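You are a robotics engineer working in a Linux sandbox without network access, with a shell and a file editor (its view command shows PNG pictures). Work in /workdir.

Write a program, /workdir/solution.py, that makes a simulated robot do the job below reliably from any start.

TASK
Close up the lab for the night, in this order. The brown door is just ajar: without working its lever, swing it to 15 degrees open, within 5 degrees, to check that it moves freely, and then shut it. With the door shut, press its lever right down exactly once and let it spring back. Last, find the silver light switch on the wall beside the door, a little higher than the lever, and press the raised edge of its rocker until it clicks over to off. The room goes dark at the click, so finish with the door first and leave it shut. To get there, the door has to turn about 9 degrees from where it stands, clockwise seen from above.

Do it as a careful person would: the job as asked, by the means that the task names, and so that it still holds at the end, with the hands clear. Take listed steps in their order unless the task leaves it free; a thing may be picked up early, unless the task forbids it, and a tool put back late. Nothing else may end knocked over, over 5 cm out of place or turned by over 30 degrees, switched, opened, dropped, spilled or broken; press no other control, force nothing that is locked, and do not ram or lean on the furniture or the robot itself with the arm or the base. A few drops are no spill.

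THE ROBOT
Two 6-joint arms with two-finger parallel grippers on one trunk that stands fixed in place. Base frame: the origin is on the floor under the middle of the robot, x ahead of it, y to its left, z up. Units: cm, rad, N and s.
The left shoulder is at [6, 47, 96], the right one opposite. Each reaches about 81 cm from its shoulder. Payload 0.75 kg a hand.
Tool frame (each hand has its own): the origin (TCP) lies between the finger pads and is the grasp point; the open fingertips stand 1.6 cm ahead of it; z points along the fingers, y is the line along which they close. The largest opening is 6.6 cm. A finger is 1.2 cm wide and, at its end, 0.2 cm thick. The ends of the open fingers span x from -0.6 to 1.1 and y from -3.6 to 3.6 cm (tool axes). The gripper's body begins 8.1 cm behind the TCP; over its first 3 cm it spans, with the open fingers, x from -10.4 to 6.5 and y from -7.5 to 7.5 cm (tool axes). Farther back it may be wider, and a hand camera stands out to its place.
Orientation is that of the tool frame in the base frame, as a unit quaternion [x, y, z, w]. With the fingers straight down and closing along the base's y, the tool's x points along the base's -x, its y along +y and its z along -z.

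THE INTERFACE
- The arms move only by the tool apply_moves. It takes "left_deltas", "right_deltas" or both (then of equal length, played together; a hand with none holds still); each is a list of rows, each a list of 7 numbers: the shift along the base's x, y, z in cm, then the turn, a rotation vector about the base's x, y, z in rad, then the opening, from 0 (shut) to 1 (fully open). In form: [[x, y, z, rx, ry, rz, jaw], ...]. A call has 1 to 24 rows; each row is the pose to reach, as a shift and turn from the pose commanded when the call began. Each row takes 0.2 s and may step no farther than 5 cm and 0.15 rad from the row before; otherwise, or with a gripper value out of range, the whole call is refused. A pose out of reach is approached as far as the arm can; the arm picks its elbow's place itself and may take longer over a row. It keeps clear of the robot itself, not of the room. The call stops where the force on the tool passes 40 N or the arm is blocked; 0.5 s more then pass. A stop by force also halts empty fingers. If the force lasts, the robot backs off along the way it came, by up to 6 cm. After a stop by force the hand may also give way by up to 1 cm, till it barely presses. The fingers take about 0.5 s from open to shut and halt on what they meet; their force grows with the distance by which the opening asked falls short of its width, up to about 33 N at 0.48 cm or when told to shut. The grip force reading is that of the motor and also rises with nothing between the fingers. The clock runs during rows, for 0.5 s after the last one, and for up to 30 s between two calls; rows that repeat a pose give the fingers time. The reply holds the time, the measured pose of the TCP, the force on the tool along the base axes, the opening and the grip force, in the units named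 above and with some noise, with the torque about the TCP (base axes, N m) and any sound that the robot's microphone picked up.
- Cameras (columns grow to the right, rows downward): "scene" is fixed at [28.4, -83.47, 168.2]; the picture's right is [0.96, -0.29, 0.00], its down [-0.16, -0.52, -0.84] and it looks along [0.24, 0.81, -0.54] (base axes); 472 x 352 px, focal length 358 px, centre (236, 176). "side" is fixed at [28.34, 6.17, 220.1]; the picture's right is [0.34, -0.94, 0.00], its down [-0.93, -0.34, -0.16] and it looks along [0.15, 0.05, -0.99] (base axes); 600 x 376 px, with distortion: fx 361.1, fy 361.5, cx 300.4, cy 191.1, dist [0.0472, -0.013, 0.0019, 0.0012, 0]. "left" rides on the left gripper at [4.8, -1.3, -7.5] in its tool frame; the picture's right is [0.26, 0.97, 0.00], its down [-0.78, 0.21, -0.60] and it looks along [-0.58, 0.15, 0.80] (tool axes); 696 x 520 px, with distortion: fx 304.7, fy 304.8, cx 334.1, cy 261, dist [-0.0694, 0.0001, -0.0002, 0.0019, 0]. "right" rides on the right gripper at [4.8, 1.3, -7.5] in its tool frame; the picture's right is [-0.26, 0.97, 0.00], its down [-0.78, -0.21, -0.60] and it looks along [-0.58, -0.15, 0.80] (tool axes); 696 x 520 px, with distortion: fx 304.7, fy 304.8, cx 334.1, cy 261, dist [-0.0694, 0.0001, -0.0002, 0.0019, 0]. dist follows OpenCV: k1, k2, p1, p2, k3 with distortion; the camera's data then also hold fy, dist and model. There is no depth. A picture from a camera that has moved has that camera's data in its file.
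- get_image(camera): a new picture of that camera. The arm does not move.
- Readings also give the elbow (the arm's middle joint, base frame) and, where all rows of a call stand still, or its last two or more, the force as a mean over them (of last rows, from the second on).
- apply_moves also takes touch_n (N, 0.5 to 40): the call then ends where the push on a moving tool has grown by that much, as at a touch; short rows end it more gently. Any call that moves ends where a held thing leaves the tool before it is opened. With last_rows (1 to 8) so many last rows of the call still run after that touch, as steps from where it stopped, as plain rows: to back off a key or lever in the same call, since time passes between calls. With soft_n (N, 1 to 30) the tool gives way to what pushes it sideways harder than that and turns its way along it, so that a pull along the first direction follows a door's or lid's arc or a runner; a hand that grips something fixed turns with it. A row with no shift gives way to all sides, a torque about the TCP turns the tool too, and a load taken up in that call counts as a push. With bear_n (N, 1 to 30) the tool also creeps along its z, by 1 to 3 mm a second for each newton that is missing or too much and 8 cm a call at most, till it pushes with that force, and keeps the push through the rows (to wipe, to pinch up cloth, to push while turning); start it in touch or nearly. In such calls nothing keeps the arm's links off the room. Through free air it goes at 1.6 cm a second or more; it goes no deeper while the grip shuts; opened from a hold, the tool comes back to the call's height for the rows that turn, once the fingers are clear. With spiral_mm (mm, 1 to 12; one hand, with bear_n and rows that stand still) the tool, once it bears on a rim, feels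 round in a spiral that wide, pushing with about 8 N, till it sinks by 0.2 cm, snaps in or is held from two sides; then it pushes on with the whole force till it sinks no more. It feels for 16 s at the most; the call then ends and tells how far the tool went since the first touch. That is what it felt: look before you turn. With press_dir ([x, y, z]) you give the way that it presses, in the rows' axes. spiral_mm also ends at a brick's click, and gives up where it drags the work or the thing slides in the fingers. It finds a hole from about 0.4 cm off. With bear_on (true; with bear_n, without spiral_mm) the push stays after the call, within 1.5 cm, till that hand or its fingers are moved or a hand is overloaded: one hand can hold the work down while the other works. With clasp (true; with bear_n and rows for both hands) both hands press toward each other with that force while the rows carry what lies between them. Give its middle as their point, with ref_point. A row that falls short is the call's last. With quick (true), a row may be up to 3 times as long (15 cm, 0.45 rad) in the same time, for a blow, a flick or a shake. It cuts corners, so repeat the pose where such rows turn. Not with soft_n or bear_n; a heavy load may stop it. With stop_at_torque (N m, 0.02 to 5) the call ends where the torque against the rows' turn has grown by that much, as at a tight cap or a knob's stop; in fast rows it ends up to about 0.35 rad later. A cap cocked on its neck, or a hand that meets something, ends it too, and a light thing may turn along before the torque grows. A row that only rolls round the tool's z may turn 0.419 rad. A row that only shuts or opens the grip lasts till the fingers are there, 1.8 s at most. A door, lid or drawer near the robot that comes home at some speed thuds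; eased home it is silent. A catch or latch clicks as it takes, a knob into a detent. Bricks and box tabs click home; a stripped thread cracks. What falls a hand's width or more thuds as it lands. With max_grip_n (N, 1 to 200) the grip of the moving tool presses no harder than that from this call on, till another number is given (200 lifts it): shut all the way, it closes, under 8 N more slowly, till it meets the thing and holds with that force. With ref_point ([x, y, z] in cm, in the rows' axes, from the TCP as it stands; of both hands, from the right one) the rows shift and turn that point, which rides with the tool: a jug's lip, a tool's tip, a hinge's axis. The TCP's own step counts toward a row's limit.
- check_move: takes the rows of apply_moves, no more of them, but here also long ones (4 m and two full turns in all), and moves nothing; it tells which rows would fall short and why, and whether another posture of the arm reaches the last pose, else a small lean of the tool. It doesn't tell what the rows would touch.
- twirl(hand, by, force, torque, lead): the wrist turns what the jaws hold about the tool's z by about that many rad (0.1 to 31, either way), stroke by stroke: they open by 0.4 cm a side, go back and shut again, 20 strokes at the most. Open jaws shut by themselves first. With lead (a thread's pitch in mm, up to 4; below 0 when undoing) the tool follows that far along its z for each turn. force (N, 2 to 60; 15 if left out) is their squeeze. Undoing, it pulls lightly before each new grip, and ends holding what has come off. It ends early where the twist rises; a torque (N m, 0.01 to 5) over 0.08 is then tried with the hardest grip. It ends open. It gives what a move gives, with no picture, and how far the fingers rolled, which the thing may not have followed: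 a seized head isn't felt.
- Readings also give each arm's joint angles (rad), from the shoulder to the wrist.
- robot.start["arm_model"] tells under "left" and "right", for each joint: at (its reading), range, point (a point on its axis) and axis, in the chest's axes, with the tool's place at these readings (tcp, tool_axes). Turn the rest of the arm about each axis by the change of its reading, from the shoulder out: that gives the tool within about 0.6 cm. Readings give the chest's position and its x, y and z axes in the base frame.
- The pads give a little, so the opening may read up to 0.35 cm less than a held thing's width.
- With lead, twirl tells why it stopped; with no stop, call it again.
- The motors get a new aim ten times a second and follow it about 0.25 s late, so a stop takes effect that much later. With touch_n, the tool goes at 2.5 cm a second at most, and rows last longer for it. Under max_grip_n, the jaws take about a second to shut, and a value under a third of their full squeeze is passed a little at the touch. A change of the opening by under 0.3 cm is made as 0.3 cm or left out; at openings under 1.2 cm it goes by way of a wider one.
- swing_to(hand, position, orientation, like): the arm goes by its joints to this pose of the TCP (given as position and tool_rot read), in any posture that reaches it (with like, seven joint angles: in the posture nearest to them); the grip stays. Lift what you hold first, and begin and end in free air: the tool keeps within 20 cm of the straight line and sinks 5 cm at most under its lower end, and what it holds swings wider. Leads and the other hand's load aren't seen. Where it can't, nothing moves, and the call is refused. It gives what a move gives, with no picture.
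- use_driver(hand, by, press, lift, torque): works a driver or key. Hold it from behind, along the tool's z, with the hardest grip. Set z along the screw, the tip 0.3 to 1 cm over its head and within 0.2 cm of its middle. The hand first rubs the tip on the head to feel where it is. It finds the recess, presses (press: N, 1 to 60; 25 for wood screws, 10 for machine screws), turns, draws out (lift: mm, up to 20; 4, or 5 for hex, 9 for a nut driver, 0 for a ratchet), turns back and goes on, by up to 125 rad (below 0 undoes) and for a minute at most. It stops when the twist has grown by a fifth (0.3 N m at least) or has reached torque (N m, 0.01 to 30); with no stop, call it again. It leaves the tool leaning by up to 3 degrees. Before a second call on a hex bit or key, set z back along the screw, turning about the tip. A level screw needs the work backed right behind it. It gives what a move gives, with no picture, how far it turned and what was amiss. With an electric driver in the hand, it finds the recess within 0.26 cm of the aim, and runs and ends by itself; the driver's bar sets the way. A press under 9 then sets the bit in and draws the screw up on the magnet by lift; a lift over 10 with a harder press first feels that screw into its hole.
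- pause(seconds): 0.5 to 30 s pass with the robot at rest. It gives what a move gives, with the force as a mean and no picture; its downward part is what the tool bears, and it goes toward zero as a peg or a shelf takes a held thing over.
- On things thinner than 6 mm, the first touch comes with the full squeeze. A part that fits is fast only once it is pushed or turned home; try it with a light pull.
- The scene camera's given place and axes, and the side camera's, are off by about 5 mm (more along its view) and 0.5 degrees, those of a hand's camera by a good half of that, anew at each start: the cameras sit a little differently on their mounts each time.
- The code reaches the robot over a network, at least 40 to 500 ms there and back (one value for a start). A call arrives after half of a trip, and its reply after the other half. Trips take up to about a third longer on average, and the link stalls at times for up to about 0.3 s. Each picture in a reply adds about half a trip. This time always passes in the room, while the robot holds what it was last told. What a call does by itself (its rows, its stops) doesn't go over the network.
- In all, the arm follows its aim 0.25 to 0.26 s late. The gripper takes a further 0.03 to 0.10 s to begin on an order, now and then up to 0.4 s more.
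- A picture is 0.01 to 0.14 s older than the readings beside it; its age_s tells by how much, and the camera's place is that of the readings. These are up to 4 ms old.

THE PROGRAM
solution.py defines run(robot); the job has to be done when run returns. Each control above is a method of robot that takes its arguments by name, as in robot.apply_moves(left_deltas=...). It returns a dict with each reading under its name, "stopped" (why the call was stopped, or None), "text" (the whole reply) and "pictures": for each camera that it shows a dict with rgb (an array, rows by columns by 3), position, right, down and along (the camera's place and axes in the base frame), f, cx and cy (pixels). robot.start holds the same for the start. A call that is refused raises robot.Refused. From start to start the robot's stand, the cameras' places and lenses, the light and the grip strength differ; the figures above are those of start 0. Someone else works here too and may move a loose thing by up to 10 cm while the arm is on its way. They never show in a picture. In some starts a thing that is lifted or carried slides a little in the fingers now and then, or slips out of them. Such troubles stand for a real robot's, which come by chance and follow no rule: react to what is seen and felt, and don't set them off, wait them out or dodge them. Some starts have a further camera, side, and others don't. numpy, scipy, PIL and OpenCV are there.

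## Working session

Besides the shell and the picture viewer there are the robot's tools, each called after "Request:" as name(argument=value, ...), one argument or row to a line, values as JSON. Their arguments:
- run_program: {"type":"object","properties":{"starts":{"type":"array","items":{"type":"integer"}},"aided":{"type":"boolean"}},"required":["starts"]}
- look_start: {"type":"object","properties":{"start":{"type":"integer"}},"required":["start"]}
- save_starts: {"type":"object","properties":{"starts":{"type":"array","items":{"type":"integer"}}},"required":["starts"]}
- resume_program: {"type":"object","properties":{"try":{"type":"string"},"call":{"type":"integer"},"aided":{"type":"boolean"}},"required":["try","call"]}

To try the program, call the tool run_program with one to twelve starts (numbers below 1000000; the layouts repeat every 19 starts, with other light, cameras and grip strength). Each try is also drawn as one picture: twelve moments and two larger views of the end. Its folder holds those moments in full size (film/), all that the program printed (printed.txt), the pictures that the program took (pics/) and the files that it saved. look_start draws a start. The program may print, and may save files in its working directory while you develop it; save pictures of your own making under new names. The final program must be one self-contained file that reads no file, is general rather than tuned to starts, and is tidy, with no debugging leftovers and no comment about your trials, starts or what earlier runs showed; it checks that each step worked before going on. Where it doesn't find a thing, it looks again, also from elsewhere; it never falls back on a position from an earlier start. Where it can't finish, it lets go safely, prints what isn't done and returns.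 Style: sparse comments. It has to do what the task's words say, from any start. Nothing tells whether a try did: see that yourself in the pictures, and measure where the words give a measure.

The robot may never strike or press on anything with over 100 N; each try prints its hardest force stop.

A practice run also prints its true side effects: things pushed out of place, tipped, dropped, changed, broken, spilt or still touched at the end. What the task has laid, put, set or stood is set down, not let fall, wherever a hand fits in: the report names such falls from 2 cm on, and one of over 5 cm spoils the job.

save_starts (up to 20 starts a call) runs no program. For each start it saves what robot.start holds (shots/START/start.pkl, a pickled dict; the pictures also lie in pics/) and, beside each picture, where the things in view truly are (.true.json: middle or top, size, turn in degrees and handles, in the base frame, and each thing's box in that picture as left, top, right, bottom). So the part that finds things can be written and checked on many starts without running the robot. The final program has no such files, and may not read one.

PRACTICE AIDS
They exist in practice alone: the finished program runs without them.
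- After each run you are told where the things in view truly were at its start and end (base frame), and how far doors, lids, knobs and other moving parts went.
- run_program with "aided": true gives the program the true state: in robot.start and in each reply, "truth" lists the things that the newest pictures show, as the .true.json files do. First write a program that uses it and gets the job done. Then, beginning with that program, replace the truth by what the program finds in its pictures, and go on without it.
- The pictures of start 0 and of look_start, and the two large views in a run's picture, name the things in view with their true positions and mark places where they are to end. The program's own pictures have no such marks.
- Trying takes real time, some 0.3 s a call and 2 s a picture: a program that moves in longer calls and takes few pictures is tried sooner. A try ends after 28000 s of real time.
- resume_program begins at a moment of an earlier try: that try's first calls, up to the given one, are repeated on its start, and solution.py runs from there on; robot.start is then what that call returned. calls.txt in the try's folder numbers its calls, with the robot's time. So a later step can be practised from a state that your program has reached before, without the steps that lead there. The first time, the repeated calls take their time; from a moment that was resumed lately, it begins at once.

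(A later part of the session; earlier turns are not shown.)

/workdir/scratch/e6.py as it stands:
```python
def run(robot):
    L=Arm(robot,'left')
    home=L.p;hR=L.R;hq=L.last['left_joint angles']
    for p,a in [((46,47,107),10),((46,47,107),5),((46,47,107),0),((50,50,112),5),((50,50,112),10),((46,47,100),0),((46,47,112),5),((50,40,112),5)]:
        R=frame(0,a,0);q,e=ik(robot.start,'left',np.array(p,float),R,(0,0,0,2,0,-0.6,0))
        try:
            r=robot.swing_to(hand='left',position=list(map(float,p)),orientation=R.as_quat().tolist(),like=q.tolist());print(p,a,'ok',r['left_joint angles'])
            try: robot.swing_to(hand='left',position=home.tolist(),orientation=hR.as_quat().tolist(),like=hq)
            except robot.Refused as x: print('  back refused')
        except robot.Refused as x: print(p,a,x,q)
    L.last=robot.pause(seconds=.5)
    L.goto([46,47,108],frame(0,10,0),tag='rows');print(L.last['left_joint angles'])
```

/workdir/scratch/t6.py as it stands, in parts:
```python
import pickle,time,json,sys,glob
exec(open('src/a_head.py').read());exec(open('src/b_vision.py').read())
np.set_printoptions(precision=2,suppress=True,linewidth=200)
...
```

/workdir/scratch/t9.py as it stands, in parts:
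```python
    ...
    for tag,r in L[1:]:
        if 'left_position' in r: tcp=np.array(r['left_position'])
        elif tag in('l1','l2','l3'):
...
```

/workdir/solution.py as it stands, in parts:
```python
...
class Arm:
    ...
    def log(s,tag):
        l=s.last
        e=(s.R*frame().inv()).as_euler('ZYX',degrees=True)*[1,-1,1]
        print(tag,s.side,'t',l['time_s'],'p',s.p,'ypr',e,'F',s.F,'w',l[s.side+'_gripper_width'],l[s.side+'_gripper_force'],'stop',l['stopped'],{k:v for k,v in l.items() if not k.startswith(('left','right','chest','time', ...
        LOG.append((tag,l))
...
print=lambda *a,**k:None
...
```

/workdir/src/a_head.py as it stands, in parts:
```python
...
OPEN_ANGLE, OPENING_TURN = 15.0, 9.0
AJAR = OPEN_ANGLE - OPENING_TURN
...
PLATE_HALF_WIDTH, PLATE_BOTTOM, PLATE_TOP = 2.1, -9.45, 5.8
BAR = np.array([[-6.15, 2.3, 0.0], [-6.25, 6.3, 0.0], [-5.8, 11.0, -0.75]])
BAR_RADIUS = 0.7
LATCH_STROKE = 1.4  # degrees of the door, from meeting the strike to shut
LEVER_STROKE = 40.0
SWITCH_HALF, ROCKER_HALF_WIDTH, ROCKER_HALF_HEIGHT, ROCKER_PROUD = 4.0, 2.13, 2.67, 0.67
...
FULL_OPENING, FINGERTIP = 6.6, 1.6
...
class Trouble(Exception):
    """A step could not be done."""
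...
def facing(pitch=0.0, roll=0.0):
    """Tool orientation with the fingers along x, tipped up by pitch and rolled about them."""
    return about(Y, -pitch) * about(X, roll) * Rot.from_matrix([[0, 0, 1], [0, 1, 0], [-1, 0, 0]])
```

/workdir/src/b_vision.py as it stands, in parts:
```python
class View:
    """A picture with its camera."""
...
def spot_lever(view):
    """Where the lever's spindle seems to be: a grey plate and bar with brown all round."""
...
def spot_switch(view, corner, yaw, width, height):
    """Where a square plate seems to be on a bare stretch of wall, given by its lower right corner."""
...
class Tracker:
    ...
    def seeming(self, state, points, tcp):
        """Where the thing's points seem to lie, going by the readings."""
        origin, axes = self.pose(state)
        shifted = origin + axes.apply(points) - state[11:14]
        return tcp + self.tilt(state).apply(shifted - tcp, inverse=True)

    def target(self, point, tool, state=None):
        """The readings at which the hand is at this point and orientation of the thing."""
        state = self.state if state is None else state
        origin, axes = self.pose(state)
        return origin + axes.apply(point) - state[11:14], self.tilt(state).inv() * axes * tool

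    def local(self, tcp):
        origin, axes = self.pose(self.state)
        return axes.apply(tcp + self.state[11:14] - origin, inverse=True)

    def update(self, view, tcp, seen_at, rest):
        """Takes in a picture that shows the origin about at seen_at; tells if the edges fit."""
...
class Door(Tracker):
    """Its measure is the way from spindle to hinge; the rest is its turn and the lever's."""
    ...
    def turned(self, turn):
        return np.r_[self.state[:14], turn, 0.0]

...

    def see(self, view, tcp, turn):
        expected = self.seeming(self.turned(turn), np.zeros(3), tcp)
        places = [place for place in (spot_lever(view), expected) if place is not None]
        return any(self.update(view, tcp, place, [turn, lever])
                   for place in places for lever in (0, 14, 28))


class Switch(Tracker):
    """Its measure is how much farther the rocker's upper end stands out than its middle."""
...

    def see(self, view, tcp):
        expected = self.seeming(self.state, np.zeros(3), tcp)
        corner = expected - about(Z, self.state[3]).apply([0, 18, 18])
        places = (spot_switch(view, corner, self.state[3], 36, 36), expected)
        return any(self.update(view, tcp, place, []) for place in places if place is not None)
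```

View /workdir/scratch/sheet.png

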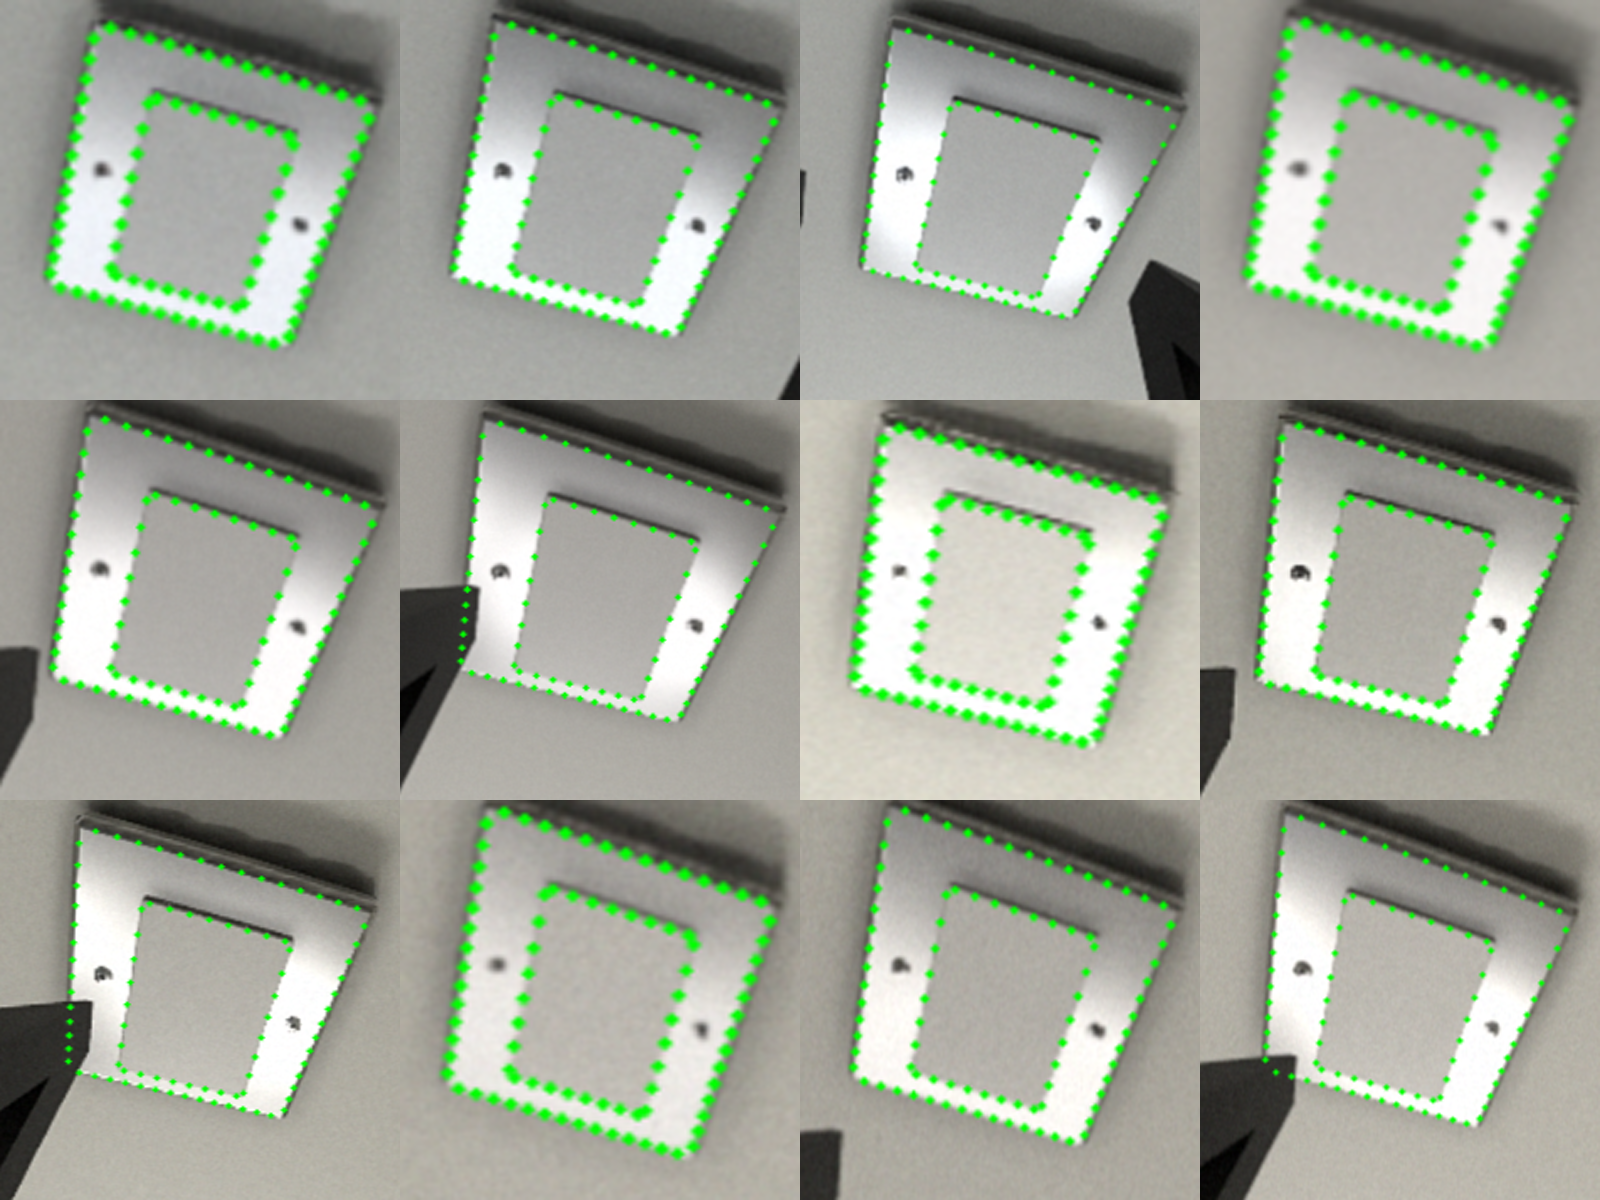

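```bash
cd /workdir && python - <<'E'
import pickle
L=pickle.load(open('runs/012_start1/log.pkl','rb'))
for tag,r in L[1:]:
    if 'left_position' in r: print(tag,r['right_joint angles'] if tag[0]=='r' else r['left_joint angles'])
print(L[0][1]['arm_model']['left']['range'])
s=open('src/b_vision.py').read()
s=s.replace('''    def see(self, view, tcp, turn):
        expected = self.seeming(self.turned(turn), np.zeros(3), tcp)
        places = [place for place in (spot_lever(view), expected) if place is not None]
        return any(self.update(view, tcp, place, [turn, lever])
                   for place in places for lever in (0, 14, 28))
''','''    def see(self, view, tcp):
        places = (spot_lever(view), self.seeming(self.state, np.zeros(3), tcp))
        seen = any(self.update(view, tcp, place, [self.turn, lever])
                   for place in places if place is not None for lever in (0, 14, 28))
        if seen:
            self.passing[6] = 4.0  # the first picture defines turn 0
        return seen
''')
open('src/b_vision.py','w').write(s)
E
cat > src/c_task.py <<'E'

class Hand:
    """One arm with its gripper and camera, and its latest readings."""

    def __init__(self, robot, side):
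        self.robot, self.side, self.reply = robot, side, robot.start
        self.jaw, self.raised = 1.0, False

    def reading(self, name):
        return np.array(self.reply[f"{self.side}_{name}"], float)

    position = property(lambda self: self.reading("position"))
    orientation = property(lambda self: Rot.from_quat(self.reading("tool_rot")))
    clicked = property(lambda self: "click" in str(self.reply.get("heard")))

    def look(self):
        return View(self.robot.get_image(camera=self.side)["pictures"][self.side])

    def play(self, rows, **options):
        """Runs rows of shift and turn; tells whether the call was stopped."""
        rows = [[*map(float, row), self.jaw] for row in rows]
        self.reply = self.robot.apply_moves(**{f"{self.side}_deltas": rows}, **options)
        return bool(self.reply["stopped"])

    def shift(self, way, turn=(0, 0, 0), step=2.5, **options):
        count = np.ceil(max(np.linalg.norm(way) / step, np.linalg.norm(turn) / 0.1))
        count = int(np.clip(count, 1, 24))
        return self.play([np.r_[way, turn] * (k + 1) / count for k in range(count)], **options)

    def goto(self, position, orientation, step=2.5):
        for _ in range(3):
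            self.shift(position - self.position,
                       (orientation * self.orientation.inv()).as_rotvec(), step)
            if np.linalg.norm(position - self.position) < 3:
                return
        raise Trouble(f"the {self.side} hand can't get to {np.round(position)}")

    def set_jaw(self, jaw):
        self.jaw = jaw
        self.play(np.zeros((4, 6)))

    def face_forward(self, roll):
        """Swings from fingers down to fingers level, by the joints: the wrist passes straight."""
        place = self.position + [12, 0, -8]
        posture = [0.0, -0.3, 0.0, 2.4, 0.0, -0.5, float(np.radians(roll))]
        self.reply = self.robot.swing_to(hand=self.side, position=place.tolist(), like=posture,
                                         orientation=facing(roll=roll).as_quat().tolist())
        self.raised = True

    def withdraw(self):
        """Lets go and draws straight back to where the door can't be touched."""
        if self.raised:
            if self.reading("gripper_width") > 0.8:
                self.set_jaw(1.0)
            self.shift(min(0.0, CLEAR_X - self.position[0]) * X)


def inspect(hand, thing, point, tool):
    """Measures the thing from this point in front of it, or else from farther back."""
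    for aside in ([0, 0, 0], [-3, -2, -1], [-6, 2, 2], [-9, -4, -3]):
        hand.goto(*thing.target(np.add(point, aside), tool))
        if thing.see(hand.look(), hand.position):
            return
    raise Trouble(f"lost sight of the {type(thing).__name__.lower()}")


def fixed_views(robot):
    cameras = [camera for camera in ("scene", "side") if camera in robot.start["pictures"]]
    return (View(robot.get_image(camera=camera)["pictures"][camera]) for camera in cameras)


def viewpoints(hand, hints, offset):
    """Places to search from: here, in front of what other cameras spot, then all round."""
    here = hand.position
    yield here
    yield from (np.r_[here[0], hint[1:] + offset] for hint in hints if hint is not None)
    yield from (here + [0, y, z] for y, z in ((-12, 0), (12, 0), (12, -10), (-12, -10), (0, 8)))


def find_door(hand):
    hand.face_forward(DOOR_ROLL)
    hints = (spot_lever(view) for view in fixed_views(hand.robot))
    for place in viewpoints(hand, hints, [0, 0]):
        hand.goto(place, DOOR_TOOL)
        view = hand.look()
        spindle = spot_lever(view)
        if spindle is not None and Door(spindle).see(view, hand.position):
            hand.goto(*Door(spindle).target([-22, 0, 0], DOOR_TOOL))
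            door = Door(spindle)
            if door.see(hand.look(), hand.position):
                return door
    raise Trouble("the door's lever was not found")


def open_door(hand, door):
    """Pulls the door along its arc by the root of the lever, where a pull can't turn it."""
    tool = facing(roll=DOOR_ROLL + 2)
    grip = np.array([BAR[0, 0], 1.6, 0.2])
    for _ in range(4):
        inspect(hand, door, [-17, 0, 0], tool)
        inspect(hand, door, [-13, 0.5, 0], tool)
        for gap in (3.0, 0.0):
            hand.goto(*door.target(grip - gap * X, tool), step=1.5)
        hand.set_jaw(0.0)
        if BAR_RADIUS < hand.reading("gripper_width") < 3.5 * BAR_RADIUS:
            turns = door.turn + (OPENING_TURN + 0.3 - door.turn) * np.linspace(0, 1, 25)
            arc = np.array([door.target(grip, tool, door.turned(turn))[0] for turn in turns])
            hand.play(np.c_[arc - arc[0], np.outer(np.radians(turns[0] - turns), Z)][1:])
            door.state = door.turned(OPENING_TURN)
        hand.set_jaw(1.0)
        hand.shift(hand.orientation.apply(-6 * Z), step=1.5)
        inspect(hand, door, [-14, 0, 0], tool)
        if abs(door.turn - OPENING_TURN) < 2.5:
            return
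    raise Trouble(f"the door stands at {AJAR + door.turn:.0f} degrees")


def push_door(hand, door):
    """Pushes the leaf above the lever up to the strike, feels that, and presses the latch home."""
    def pose(turn, gap=0.0):
        return door.target([-FINGERTIP - gap, 0, PLATE_TOP + 4], DOOR_TOOL, door.turned(turn))

    def way_to(turn):
        return (pose(turn)[0] - hand.position) @ ahead

    ahead = door.pose(door.turned(-AJAR))[1].apply(X)
    strike = LATCH_STROKE - AJAR
    hand.jaw = 0.05
    for gap in (12, 6, 2):
        hand.goto(*pose(door.turn, gap))
    first = min(door.turn, strike)
    hand.goto(*pose(first, 0.9), step=0.75)
    hand.shift(1.8 * ahead, step=0.075, touch_n=7)
    left = np.radians(first + AJAR) * door.radius + 0.2
    hand.shift(np.clip(left, 0.5, max(0.5, way_to(-AJAR) + 0.6)) * ahead)
    door.state = door.turned(-AJAR)
    hand.shift(-12 * ahead)
    hand.jaw = 1.0


def shut_door(hand, door):
    """Pushes till the door is home and the lever is level, which it is only with the latch out."""
    for attempt in range(6):
        if door.turn < LATCH_STROKE / 2 - AJAR and abs(door.lever) < 5:
            return
        if attempt < 5:
            push_door(hand, door)
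            inspect(hand, door, [-15, 0, 0], DOOR_TOOL)
    raise Trouble("the latch does not take")


def press_lever(hand, door):
    """Bears on the bar with the upper finger till the lever meets its stop, then lets it up."""
    over = np.array([BAR[1, 0] + 0.4, 8.0, 0.0])
    for gap in (10, 6, 3, 0):
        hand.goto(*door.target(over - gap * X, DOOR_TOOL), step=1.5)
    axes = door.pose(door.state)[1]

    def angle():
        _, y, z = door.local(hand.position) + [0, -0.6, FULL_OPENING / 2]
        return np.degrees(np.arctan2(-z, y) + np.arcsin(min(1, BAR_RADIUS / np.hypot(y, z))))

    def down():
        return axes.apply([0.05, -np.sin(np.radians(max(0, angle()))) / 2, -1])

    hand.shift(3 * down(), step=0.6)
    unloaded, stalls = hand.reading("ft_force")[2], 0
    for _ in range(14):
        before = hand.position[2]
        stopped = hand.shift(0.9 * down(), step=0.45)
        stalls = stalls + 1 if before - hand.position[2] < 0.35 else 0
        load = hand.reading("ft_force")[2] - unloaded
        if stopped or load > 22 or stalls and angle() > LEVER_STROKE - 5:
            break
    reached = angle()
    for _ in range(4):
        _, y, z = over - door.local(hand.position)
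        if z > 0.8:
            hand.shift(axes.apply([0, y, z]), step=1.0)
    hand.shift(axes.apply(-7 * X), step=1.5)
    inspect(hand, door, [-15, 0, 0], DOOR_TOOL)
    shut_door(hand, door)
    if reached < LEVER_STROKE - 7:
        raise Trouble(f"the lever went down by only {reached:.0f} degrees")


def find_switch(hand, door):
    spindle, axes = door.pose(door.state)
    yaw = door.state[3] - door.turn

    def spot(view):
        return spot_switch(view, spindle + axes.apply([-1.5, door.radius, -5]), yaw, 70, 50)

    hand.face_forward(0)
    for place in viewpoints(hand, map(spot, fixed_views(hand.robot)), [0, -10]):
        hand.goto(place, SWITCH_TOOL)
        view = hand.look()
        middle = spot(view)
        if middle is not None:
            switch = Switch(middle, yaw)
            if switch.see(view, hand.position):
                return switch
    raise Trouble("the light switch was not found")


def switch_off(hand, switch):
    """Presses the rocker's raised end with the shut fingertips."""
    def brightness():
        return np.median(next(fixed_views(hand.robot)).grey)

    lit = brightness()
    for point in ([-21, 0, -6], [-14, 0, -2.5]):
        inspect(hand, switch, point, SWITCH_TOOL)
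    inspect(hand, switch, [-9, 0, 0], SWITCH_TOOL)
    end = np.sign(switch.lean)
    tip = np.array([-ROCKER_PROUD, 0, 0.3 + 1.7 * end]) - SWITCH_TOOL.apply(FINGERTIP * Z)
    ahead = switch.pose(switch.state)[1].apply(X)
    hand.set_jaw(0.03)
    for gap in (5, 3, 1.2):
        hand.goto(*switch.target(tip - gap * X, SWITCH_TOOL), step=1.0)
    hand.shift(1.9 * ahead, step=0.08, touch_n=8)
    hand.shift(-8 * ahead)
    print(lit, brightness())
    hand.set_jaw(1.0)
    inspect(hand, switch, [-9, 0, 0], SWITCH_TOOL)


def run(robot):
    right, left = Hand(robot, "right"), Hand(robot, "left")
    to_do = ["swing the door open", "shut the door", "press the lever", "switch the light off"]
    try:
        door = find_door(right)
        for step in (open_door, shut_door, press_lever):
            step(right, door)
            to_do.pop(0)
        right.withdraw()
        switch_off(left, find_switch(left, door))
        left.withdraw()
        print("Done: the door is tried and shut, its lever pressed once, the light off.")
    except (Trouble, robot.Refused) as trouble:
        print(f"Stopped, as {trouble}. Not done: {', '.join(to_do)}.")
        right.withdraw()
        left.withdraw()
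E
cat >> src/a_head.py <<'E'
DOOR_ROLL, CLEAR_X = -90, 42.0
DOOR_TOOL, SWITCH_TOOL = facing(roll=DOOR_ROLL), facing(pitch=10)


E
cat > src/z_debug.py <<'E'


# ---- debug wrapper
import sys, pickle
np.set_printoptions(precision=2, suppress=True, linewidth=200)
_run, _out, _things, _pics = run, [], {}, []
def _log(*a): _out.append(' '.join(str(x) for x in a))
def _who():
    f = sys._getframe(2)
    while f and f.f_code.co_name in ('play','shift','goto','set_jaw','look','call','inspect','<genexpr>'): f = f.f_back
    return f"{f.f_code.co_name}:{f.f_lineno}"
class _Proxy:
    def __init__(s, r): s._r = r; s.start = r.start; s.Refused = r.Refused; s.n = 0
    def __getattr__(s, name):
        def call(**kw):
            r = getattr(s._r, name)(**kw); s.n += 1
            if name != 'get_image':
                side = kw.get('hand') or ('left' if 'left_deltas' in kw else 'right')
                p = np.array(r[side+'_position']); t = _things.get(side)
                _log(s.n, _who(), 't%.1f' % r['time_s'], 'p', p, 'loc', t.local(p) if t else '', 'F', np.array(r[side+'_ft_force']).round(), 'w', r[side+'_gripper_width'], 'q6', r[side+'_joint angles'][5],
                     'STOP ' + str(r['stopped'])[:40] if r['stopped'] else '', r.get('heard', ''), [x.get('now') for x in r.get('truth', []) if isinstance(x, dict)] or '')
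            return r
        return call
def _wrap(cls, side):
    see = cls.see
    def f(self, view, tcp):
        ok = see(self, view, tcp); _things[side] = self; x = self.state
        _log('  see', cls.__name__, ok, 'o', x[:3], 'yaw %.1f' % x[3], 'tilt', x[4:7], x[8:11], 'sh', x[11:14], 'm %.2f' % x[7], x[14:], np.array(getattr(self, 'quality', [])).round(1))
        return ok
    cls.see = f
_wrap(Door, 'right'); _wrap(Switch, 'left')
def run(robot):
    try: _run(_Proxy(robot))
    finally: open('trace.txt', 'w').write('\n'.join(_out) + '\n')
E
cat > mk.sh <<'E'
#!/bin/bash
cd /workdir; cat src/a_head.py src/b_vision.py src/c_task.py $1 > solution.py; python -m py_compile solution.py && rm -rf __pycache__
E
chmod +x mk.sh; ./mk.sh src/z_debug.py
```

```text
r1 [-0.246, -0.087, 0.0, 2.609, -0.178, -0.953, -1.468]
r2 [-0.18, 0.089, 0.0, 2.388, -0.093, -0.902, -1.513]
r3 [-0.159, 0.213, 0.0, 2.185, -0.07, -0.826, -1.524]
l0 [0.0, -0.344, 0.0, 2.508, 0.005, -0.562, -0.003]
l1 [0.276, -0.155, 0.0, 2.398, 0.349, -0.892, -0.279]
l2 [0.211, 0.072, 0.0, 1.986, 0.319, -0.705, -0.286]
l3 [0.175, 0.227, 0.0, 1.707, 0.333, -0.557, -0.321]
l4 [0.161, 0.326, 0.0, 1.534, 0.335, -0.483, -0.328]
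[[-3.05433, 3.05433], [-1.81514, 1.22173], [0.0, 0.0], [0.03491, 3.10669], [-3.05433, 3.05433], [-1.8326, 2.19911], [-3.05433, 3.05433]]
```

Request:
run_program(
  starts=[15],
  aided=true,
)

```text
start 15: the program ran to its end; ended at 195 s after 93 calls; force stops 1, the hardest at 40 N; side effects: none; picture: runs/013_start15/film.png
truly, at the start (base frame, cm): door middle [73.1, -20.0, 99.9], turned to 6.0 degrees (shut 0.0, open 100.0); door lever middle [70.1, -48.7, 102.1], turned to -0.0 degrees (shut 0.0, open 40.0); light switch rocker middle [73.4, 45.0, 119.3], turned to 7.0 degrees (shut -7.0, open 7.0)
truly, at the end (base frame, cm): door middle [77.2, -20.0, 99.9], turned to 0.0 degrees (shut 0.0, open 100.0); door lever middle [77.2, -48.9, 102.1], turned to -0.0 degrees (shut 0.0, open 40.0); light switch rocker middle [73.4, 45.0, 119.3], turned to -7.0 degrees (shut -7.0, open 7.0)
truly, parts that move: door turns from 0 (shut) to 100 (open) degrees: 6 at the start, 0 to 14.4 on the way, 0 at the end; door lever turns from 0 (shut) to 40 (open) degrees: -0 at the start, -0 to 40 on the way, -0 at the end; light switch rocker turns from -7 (shut) to 7 (open) degrees: 7 at the start, -7 to 7 on the way, -7 at the end
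4.4585257 2.1084895
Done: the door is tried and shut, its lever pressed once, the light off.
```

```bash
cd /workdir && cat runs/013_start15/trace.txt | sed 's/  */ /g'
```

```text
1 face_forward:343 t3.9 p [ 42.28 -47.05 107.09] loc F [12. -2. 0.] w 6.59 q6 -0.628 [6.0, -0.0, 7.0]
2 find_door:381 t5.1 p [ 42.19 -46.93 107.45] loc F [6. 2. 4.] w 6.59 q6 -0.654 [6.0, -0.0, 7.0]
 see Door True o [ 67.86 -50.47 101.4 ] yaw -5.0 tilt [-3.9 -0.72 -0.42] [-0.04 -0.01 -0. ] sh [ 0. 0. -0.] m 74.74 [ 0. -0.78] [1. 0.9 1. 1. 1. 1. ]
4 find_door:385 t10.9 p [ 48.1 -46.71 100.27] loc [-20.02 2.02 -1.13] F [-11. -3. 7.] w 6.59 q6 -1.037 [6.0, -0.0, 7.0]
 see Door True o [ 67.99 -50.31 101.68] yaw -4.2 tilt [-4.56 -0.03 -1.35] [-0.05 -0. -0.01] sh [ 0. 0. -0.] m 72.55 [ 0. -0.29] [1. 1. 1. 1. 0.9 1. ]
6 open_door:397 t15.8 p [ 50.95 -48.86 101.64] loc [-17.1 0.2 -0.04] F [-12. 2. 3.] w 6.59 q6 -0.927 [6.0, -0.0, 7.0]
 see Door True o [ 67.94 -50.72 101.61] yaw -4.2 tilt [-4.49 -0.25 -2.26] [ 0.04 -0.23 0.16] sh [-0.01 0.03 0.07] m 68.98 [ 0.04 -0.37] [1. 1. 1. 1. 0.9 1. ]
8 open_door:398 t20.7 p [ 55.03 -49.3 101.53] loc [-12.94 0.49 -0.01] F [-12. 2. 2.] w 6.59 q6 -0.867 [6.0, -0.0, 7.0]
 see Door True o [ 67.93 -50.87 101.58] yaw -4.6 tilt [-4.41 -0.34 -2.53] [ 0.12 -0.2 0.29] sh [-0.03 0.02 0.07] m 68.64 [ 0.08 -0.18] [1. 0.9 1. 1. 0.8 0.9]
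10 open_door:400 t25.7 p [ 58.91 -48.76 101.65] loc [-9.1 1.39 0.15] F [-14. -0. 2.] w 6.59 q6 -0.803 [6.0, -0.0, 7.0]
11 open_door:400 t27.1 p [ 61.84 -48.75 101.62] loc [-6.18 1.64 0.12] F [-14. -1. 2.] w 6.59 q6 -0.759 [6.0, -0.0, 7.0]
12 open_door:401 t29.4 p [ 61.96 -48.74 101.65] loc [-6.06 1.66 0.15] F [-11. -1. 4.] w 1.59 q6 -0.757 [6.0, 0.3, 7.0]
13 open_door:405 t35.2 p [ 52.03 -46.03 101.83] loc [-16.17 3.55 0.33] F [14. 1. -0.] w 1.59 q6 -0.935 [14.4, 1.9, 7.0]
14 open_door:407 t37.4 p [ 51.81 -45.93 101.75] loc [-6.12 1.88 0.25] F [6. 0. 2.] w 6.59 q6 -0.946 [14.4, -0.0, 7.0]
15 open_door:408 t39.2 p [ 46.17 -44.75 101.25] loc [-11.88 1.7 -0.25] F [13. 2. -7.] w 6.59 q6 -1.018 [14.4, -0.0, 7.0]
16 open_door:409 t40.6 p [ 43.66 -45.86 101.84] loc [-14.06 0.04 0.34] F [12. 7. -9.] w 6.59 q6 -0.993 [14.4, -0.0, 7.0]
 see Door True o [ 67.9 -50.96 101.63] yaw -5.2 tilt [-4.45 -0.03 -2.96] [-0.04 0.73 -0.26] sh [ 0.02 -0.03 -0.21] m 69.64 [ 8.74 -0.27] [1. 1. 1. 1. 0.8 1. ]
18 push_door:427 t45.5 p [ 43.99 -45.79 110.94] loc [-13.85 0.05 9.1 ] F [ 1. 3. -11.] w 0.3 q6 -0.646 [14.4, -0.0, 7.0]
19 push_door:427 t47.1 p [ 49.63 -47.37 112.47] loc [-7.99 -0.13 10.63] F [-12. 0. -3.] w 0.3 q6 -0.592 [14.4, -0.0, 7.0]
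20 push_door:427 t48.5 p [ 53.91 -48.31 111.6 ] loc [-3.61 -0.01 9.76] F [-12. 1. -2.] w 0.3 q6 -0.583 [14.4, -0.0, 7.0]
21 push_door:429 t54.3 p [ 71.24 -51.21 111.24] loc [13.91 1.34 9.4 ] F [-17. 3. -0.] w 0.3 q6 -0.379 [2.1, -0.0, 7.0]
22 push_door:430 t58.4 p [ 72.21 -51.33 111.3 ] loc [14.88 1.46 9.46] F [ 0. -1. -1.] w 0.3 q6 -0.368 STOP stopped in row 15 (right hand): the forc [1.5, -0.0, 7.0]
23 push_door:432 t59.8 p [ 72.99 -51.27 110.07] loc [15.62 1.7 8.23] F [19. -1. -1.] w 0.3 q6 -0.344 STOP stopped in row 1 (right hand): the force click [0.6, 26.6, 7.0]
24 push_door:434 t61.7 p [ 61.04 -51.54 110.85] loc [-14.13 -0.13 9.01] F [17. -1. -2.] w 0.3 q6 -0.515 [0.6, 26.6, 7.0]
25 shut_door:445 t63.7 p [ 59.39 -51.18 103.74] loc [-15.78 0.25 1.9 ] F [3. 1. 7.] w 6.59 q6 -0.859 [0.6, 26.6, 7.0]
 see Door True o [ 67.89 -51.05 101.56] yaw -5.5 tilt [-4.37 -0.25 -3.13] [ 0.22 -0.79 0.34] sh [-0.03 0.05 0.31] m 69.96 [-5.5 26.28] [1. 1. 1. 1. 0.7 0.9]
27 push_door:427 t68.4 p [ 61.34 -51.7 108.43] loc [-13.29 -0.28 7.18] F [ -1. -1. -10.] w 0.41 q6 -0.513 [0.6, 26.6, 7.0]
28 push_door:427 t70.0 p [ 66.55 -51.44 112.87] loc [-8.08 -0.02 11.62] F [-16. 0. -3.] w 0.41 q6 -0.422 [0.6, 26.6, 7.0]
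29 push_door:427 t71.4 p [ 71.03 -51.46 110.96] loc [-3.6 -0.04 9.71] F [-19. 0. -2.] w 0.41 q6 -0.365 [0.6, 26.6, 7.0]
30 push_door:429 t72.9 p [ 72.19 -51.41 111.07] loc [-2.44 0.01 9.82] F [-18. 1. -2.] w 0.41 q6 -0.342 [0.6, 26.6, 7.0]
31 push_door:430 t77.5 p [ 73.39 -51.43 111.06] loc [-1.24 -0. 9.81] F [ 5. -2. 2.] w 0.41 q6 -0.314 STOP stopped in row 18 (right hand): the forc [0.5, 26.6, 7.0]
32 push_door:432 t78.7 p [ 73.8 -51.46 111.16] loc [-0.83 -0.03 9.91] F [-27. 1. -4.] w 0.44 q6 -0.298 [0.2, 26.5, 7.0]
33 push_door:434 t80.8 p [ 62.62 -51.46 110.62] loc [-12.62 0.07 9.37] F [16. -2. -1.] w 0.41 q6 -0.475 [0.2, 26.3, 7.0]
34 shut_door:445 t82.7 p [ 59.59 -51.39 103.33] loc [-15.65 0.16 2.08] F [ 4. -0. 7.] w 6.59 q6 -0.812 [0.2, 26.3, 7.0]
 see Door True o [ 67.89 -51.09 101.51] yaw -5.7 tilt [-4.34 -0.39 -3.12] [ 0.12 -0.67 0.45] sh [-0.04 0.05 0.26] m 70.43 [-5.85 25.86] [0.9 1. 1. 1. 0.6 0.9]
36 push_door:427 t88.7 p [ 61.68 -51.86 108.31] loc [-13.44 -0.34 7.06] F [ -0. -1. -10.] w 0.41 q6 -0.522 [0.2, 26.3, 7.0]
37 push_door:427 t90.4 p [ 67.08 -51.44 112.85] loc [-8.04 0.07 11.6 ] F [-16. 1. -2.] w 0.41 q6 -0.414 [0.2, 26.3, 7.0]
38 push_door:427 t91.8 p [ 71.56 -51.55 111. ] loc [-3.56 -0.05 9.75] F [-18. -0. -2.] w 0.41 q6 -0.356 [0.2, 26.3, 7.0]
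39 push_door:429 t93.3 p [ 72.63 -51.51 110.99] loc [-2.49 -0.01 9.74] F [-20. 1. -2.] w 0.41 q6 -0.333 [0.2, 26.3, 7.0]
40 push_door:430 t98.0 p [ 73.96 -51.51 111.01] loc [-1.16 -0.02 9.76] F [ 5. -2. 0.] w 0.41 q6 -0.305 STOP stopped in row 18 (right hand): the forc thud [0.0, -0.0, 7.0]
41 push_door:432 t99.2 p [ 74.06 -51.51 111.36] loc [-1.06 -0.02 10.11] F [-20. 2. -2.] w 0.41 q6 -0.298 [0.0, -0.0, 7.0]
42 push_door:434 t101.2 p [ 62.8 -51.53 110.55] loc [-12.5 0.02 9.3 ] F [17. -1. -1.] w 0.41 q6 -0.473 [-0.0, -0.0, 7.0]
43 shut_door:445 t103.0 p [ 59.63 -51.49 103.39] loc [-15.67 0.07 2.14] F [3. 1. 7.] w 6.59 q6 -0.803 [-0.0, -0.0, 7.0]
 see Door True o [ 67.9 -51.1 101.5] yaw -5.8 tilt [-4.26 -0.54 -3.09] [ 0.3 -0.61 0.35] sh [-0.04 0.03 0.13] m 70.37 [-6.03 -0.87] [1. 1. 1. 1. 0.9 1. ]
45 press_lever:453 t109.6 p [ 59.45 -43.78 101.19] loc [-15.84 7.78 -0.18] F [ 3. -1. 7.] w 6.59 q6 -0.827 [-0.0, -0.0, 7.0]
46 press_lever:453 t111.2 p [ 63.02 -43.38 100.89] loc [-12.27 8.17 -0.48] F [-14. -1. 2.] w 6.59 q6 -0.74 [-0.0, -0.0, 7.0]
47 press_lever:453 t112.9 p [ 66.39 -43.44 101.16] loc [-8.9 8.09 -0.21] F [-14. 0. 4.] w 6.59 q6 -0.67 [-0.0, -0.0, 7.0]
48 press_lever:453 t114.5 p [ 69.5 -43.45 101.37] loc [-5.79 8.07 -0. ] F [-17. 0. 2.] w 6.59 q6 -0.618 [-0.0, -0.0, 7.0]
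49 press_lever:463 t116.9 p [ 69.88 -43.48 99.08] loc [-5.41 8.03 -2.29] F [-7. -0. 7.] w 6.59 q6 -0.689 [0.0, 1.7, 7.0]
50 press_lever:467 t118.5 p [ 69.93 -43.41 98.19] loc [-5.36 8.1 -3.18] F [-9. 0. 8.] w 6.59 q6 -0.712 [-0.0, 9.3, 7.0]
51 press_lever:467 t120.1 p [ 69.98 -43.4 97.58] loc [-5.31 8.11 -3.79] F [-8. 2. 8.] w 6.59 q6 -0.731 [-0.0, 14.8, 7.0]
52 press_lever:467 t121.8 p [ 70.02 -43.46 96.69] loc [-5.27 8.05 -4.68] F [-10. 1. 9.] w 6.59 q6 -0.754 [-0.0, 22.5, 7.0]
53 press_lever:467 t123.4 p [ 70.03 -43.51 95.76] loc [-5.26 8. -5.61] F [-14. 1. 10.] w 6.59 q6 -0.771 [-0.0, 29.6, 7.0]
54 press_lever:467 t125.0 p [ 70.05 -43.5 94.82] loc [-5.24 8.01 -6.55] F [-16. 1. 10.] w 6.59 q6 -0.792 [-0.0, 35.6, 7.0]
55 press_lever:467 t126.7 p [ 70.11 -43.49 94.03] loc [-5.18 8.02 -7.34] F [-17. 2. 11.] w 6.59 q6 -0.812 [-0.0, 40.0, 7.0]
56 press_lever:467 t128.2 p [ 70.17 -43.38 93.9 ] loc [-5.12 8.13 -7.47] F [-14. 4. 12.] w 6.59 q6 -0.836 [-0.0, 40.0, 7.0]
57 press_lever:467 t129.8 p [ 70.35 -43.21 93.7 ] loc [-4.94 8.3 -7.67] F [-16. 5. 17.] w 6.59 q6 -0.857 [-0.0, 40.0, 7.0]
58 press_lever:467 t131.4 p [ 70.46 -43.13 93.63] loc [-4.83 8.38 -7.74] F [-15. 6. 19.] w 6.62 q6 -0.876 [-0.0, 40.0, 7.0]
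59 press_lever:467 t133.1 p [ 70.63 -42.99 93.46] loc [-4.66 8.52 -7.91] F [-19. 8. 23.] w 6.62 q6 -0.895 [-0.0, 40.0, 7.0]
60 press_lever:467 t134.7 p [ 70.74 -42.92 93.38] loc [-4.55 8.59 -7.99] F [-20. 8. 26.] w 6.62 q6 -0.915 [-0.0, 40.0, 7.0]
61 press_lever:467 t136.3 p [ 70.89 -42.82 93.24] loc [-4.4 8.69 -8.13] F [-24. 10. 31.] w 6.62 q6 -0.932 [-0.0, 40.0, 7.0]
62 press_lever:476 t139.2 p [ 70.52 -43.47 93.9 ] loc [-4.77 8.04 -7.47] F [13. 10. -7.] w 6.59 q6 -0.75 [-0.0, 39.9, 7.0]
63 press_lever:476 t141.7 p [ 70.63 -46.37 100.48] loc [-4.67 5.14 -0.89] F [ -2. 1. -10.] w 6.59 q6 -0.564 thud [0.0, -0.0, 7.0]
64 press_lever:476 t143.3 p [ 70.65 -43.71 101.27] loc [-4.64 7.8 -0.1 ] F [ -2. -1. -10.] w 6.59 q6 -0.539 [0.0, -0.0, 7.0]
65 press_lever:477 t145.5 p [ 64.01 -43.73 102.55] loc [-11.28 7.81 1.18] F [17. -0. -5.] w 6.59 q6 -0.653 [0.0, -0.0, 7.0]
66 press_lever:478 t147.3 p [ 60.2 -51.43 101.79] loc [-15.13 0.13 0.42] F [15. -2. -6.] w 6.59 q6 -0.801 [0.0, -0.0, 7.0]
 see Door True o [ 67.9 -51.08 101.48] yaw -5.8 tilt [-4.22 -0.62 -2.98] [ 0.2 -0.48 0.39] sh [-0.05 -0.01 0.16] m 70.76 [-5.98 -0.54] [0.9 1. 1. 1. 1. 0.9]
68 withdraw:351 t152.4 p [ 60.09 -51.45 101.85] loc [-15.23 0.03 0.53] F [12. -1. -5.] w 6.59 q6 -0.805 [0.0, -0.0, 7.0]
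69 withdraw:352 t155.0 p [ 42.18 -51.6 102.92] loc [-33.14 -0.07 1.6 ] F [12. -2. -6.] w 6.59 q6 -0.974 [0.0, -0.0, 7.0]
70 face_forward:343 t159.1 p [ 42.22 47.05 106.92] loc F [14. 2. -2.] w 6.59 q6 -0.611 [0.0, -0.0, 7.0]
71 find_switch:493 t160.7 p [ 41.99 47. 107.94] loc F [ 2. -2. 8.] w 6.59 q6 -1.042 [0.0, -0.0, 7.0]
 see Switch True o [ 74.65 42.18 117.57] yaw -1.4 tilt [-3.08 -1.3 0.67] [-0.03 -0.01 0.01] sh [-0.01 -0. -0. ] m 0.13 [] [1. 1. 1. 1. 1.]
74 switch_off:510 t164.4 p [ 53.39 42.82 110.78] loc [-21.27 0.13 -6.79] F [-12. 3. -0.] w 6.59 q6 -0.805 [0.0, -0.0, 7.0]
 see Switch True o [ 74.61 42.88 118.21] yaw -1.1 tilt [-3.57 -2.12 1.72] [-0.07 0.14 -0.02] sh [-0.01 -0.01 -0.06] m 0.22 [] [1. 1. 1. 1. 1.]
76 switch_off:510 t167.0 p [ 60.71 42.97 115.57] loc [-13.91 -0.18 -2.7 ] F [-13. -1. -3.] w 6.59 q6 -0.569 [0.0, -0.0, 7.0]
 see Switch True o [ 74.71 43.43 118.22] yaw -0.1 tilt [-3.84 -2.01 2.72] [-0.18 0.14 -0.13] sh [-0.02 -0.06 -0.04] m 0.26 [] [1. 1. 1. 1. 0.9]
78 switch_off:511 t169.6 p [ 65.86 43.39 118.07] loc [-8.87 -0.1 -0.2 ] F [-14. -1. -2.] w 6.59 q6 -0.433 [0.0, -0.0, 7.0]
 see Switch True o [ 74.78 43.61 118.24] yaw 0.4 tilt [-4.06 -1.91 3.07] [-0.32 0.16 -0.12] sh [-0.06 -0.05 -0.06] m 0.30 [] [0.9 0.8 0.9 1. 1. ]
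80 switch_off:515 t172.6 p [ 65.94 43.4 118.04] loc [-8.89 -0.2 -0.26] F [-11. -0. -3.] w 0.22 q6 -0.433 [0.0, -0.0, 7.0]
81 switch_off:517 t174.2 p [ 67.61 43.63 120.18] loc [-7.22 0.02 1.88] F [-17. 1. -4.] w 0.22 q6 -0.374 [0.0, -0.0, 7.0]
82 switch_off:517 t175.8 p [ 69.55 43.51 119.97] loc [-5.28 -0.11 1.67] F [-19. 1. -5.] w 0.22 q6 -0.337 [0.0, -0.0, 7.0]
83 switch_off:517 t177.2 p [ 71.38 43.74 119.95] loc [-3.45 0.1 1.65] F [-19. 1. -5.] w 0.22 q6 -0.3 [0.0, -0.0, 7.0]
84 switch_off:518 t181.2 p [ 72.46 43.8 119.93] loc [-2.37 0.16 1.63] F [-1. -1. -0.] w 0.22 q6 -0.278 STOP stopped in row 15 (left hand): the force click [0.0, -0.0, -7.0]
85 switch_off:519 t183.1 p [ 65.05 43.9 119.16] loc [-9.78 0.31 0.86] F [18. 0. 2.] w 0.22 q6 -0.387 [0.0, -0.0, -7.0]
87 switch_off:521 t186.0 p [ 64.93 43.91 119.15] loc [-9.9 0.32 0.85] F [18. 1. 0.] w 6.55 q6 -0.396 [0.0, -0.0, -7.0]
88 switch_off:522 t187.2 p [ 64.82 43.57 119.95] loc [-10.01 -0.02 1.65] F [-13. 2. -1.] w 6.55 q6 -0.436 [0.0, -0.0, -7.0]
 see Switch False o [ 74.78 43.61 118.24] yaw 0.4 tilt [-4.06 -1.91 3.07] [-0.32 0.16 -0.12] sh [-0.06 -0.05 -0.06] m 0.30 [] [0.9 0.8 0.9 1. 1. ]
90 switch_off:522 t189.3 p [ 63.72 41.54 116. ] loc [-11.13 -2.04 -2.3 ] F [17. -1. 0.] w 6.55 q6 -0.51 [0.0, -0.0, -7.0]
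 see Switch True o [ 74.79 43.66 118.24] yaw 0.6 tilt [-4. -1.95 3.19] [ 0.1 -0.08 -0.06] sh [-0.03 -0.04 0.02] m 0.31 [] [0.6 0.6 0.6 0.7 0.5]
92 withdraw:351 t191.9 p [ 63.64 41.5 115.92] loc [-11.21 -2.07 -2.3 ] F [14. 0. -1.] w 6.55 q6 -0.51 [0.0, -0.0, -7.0]
93 withdraw:352 t194.8 p [ 41.79 41.41 117.51] loc [-33.06 -1.92 -0.71] F [13. -2. 0.] w 6.55 q6 -0.52 [0.0, -0.0, -7.0]
```

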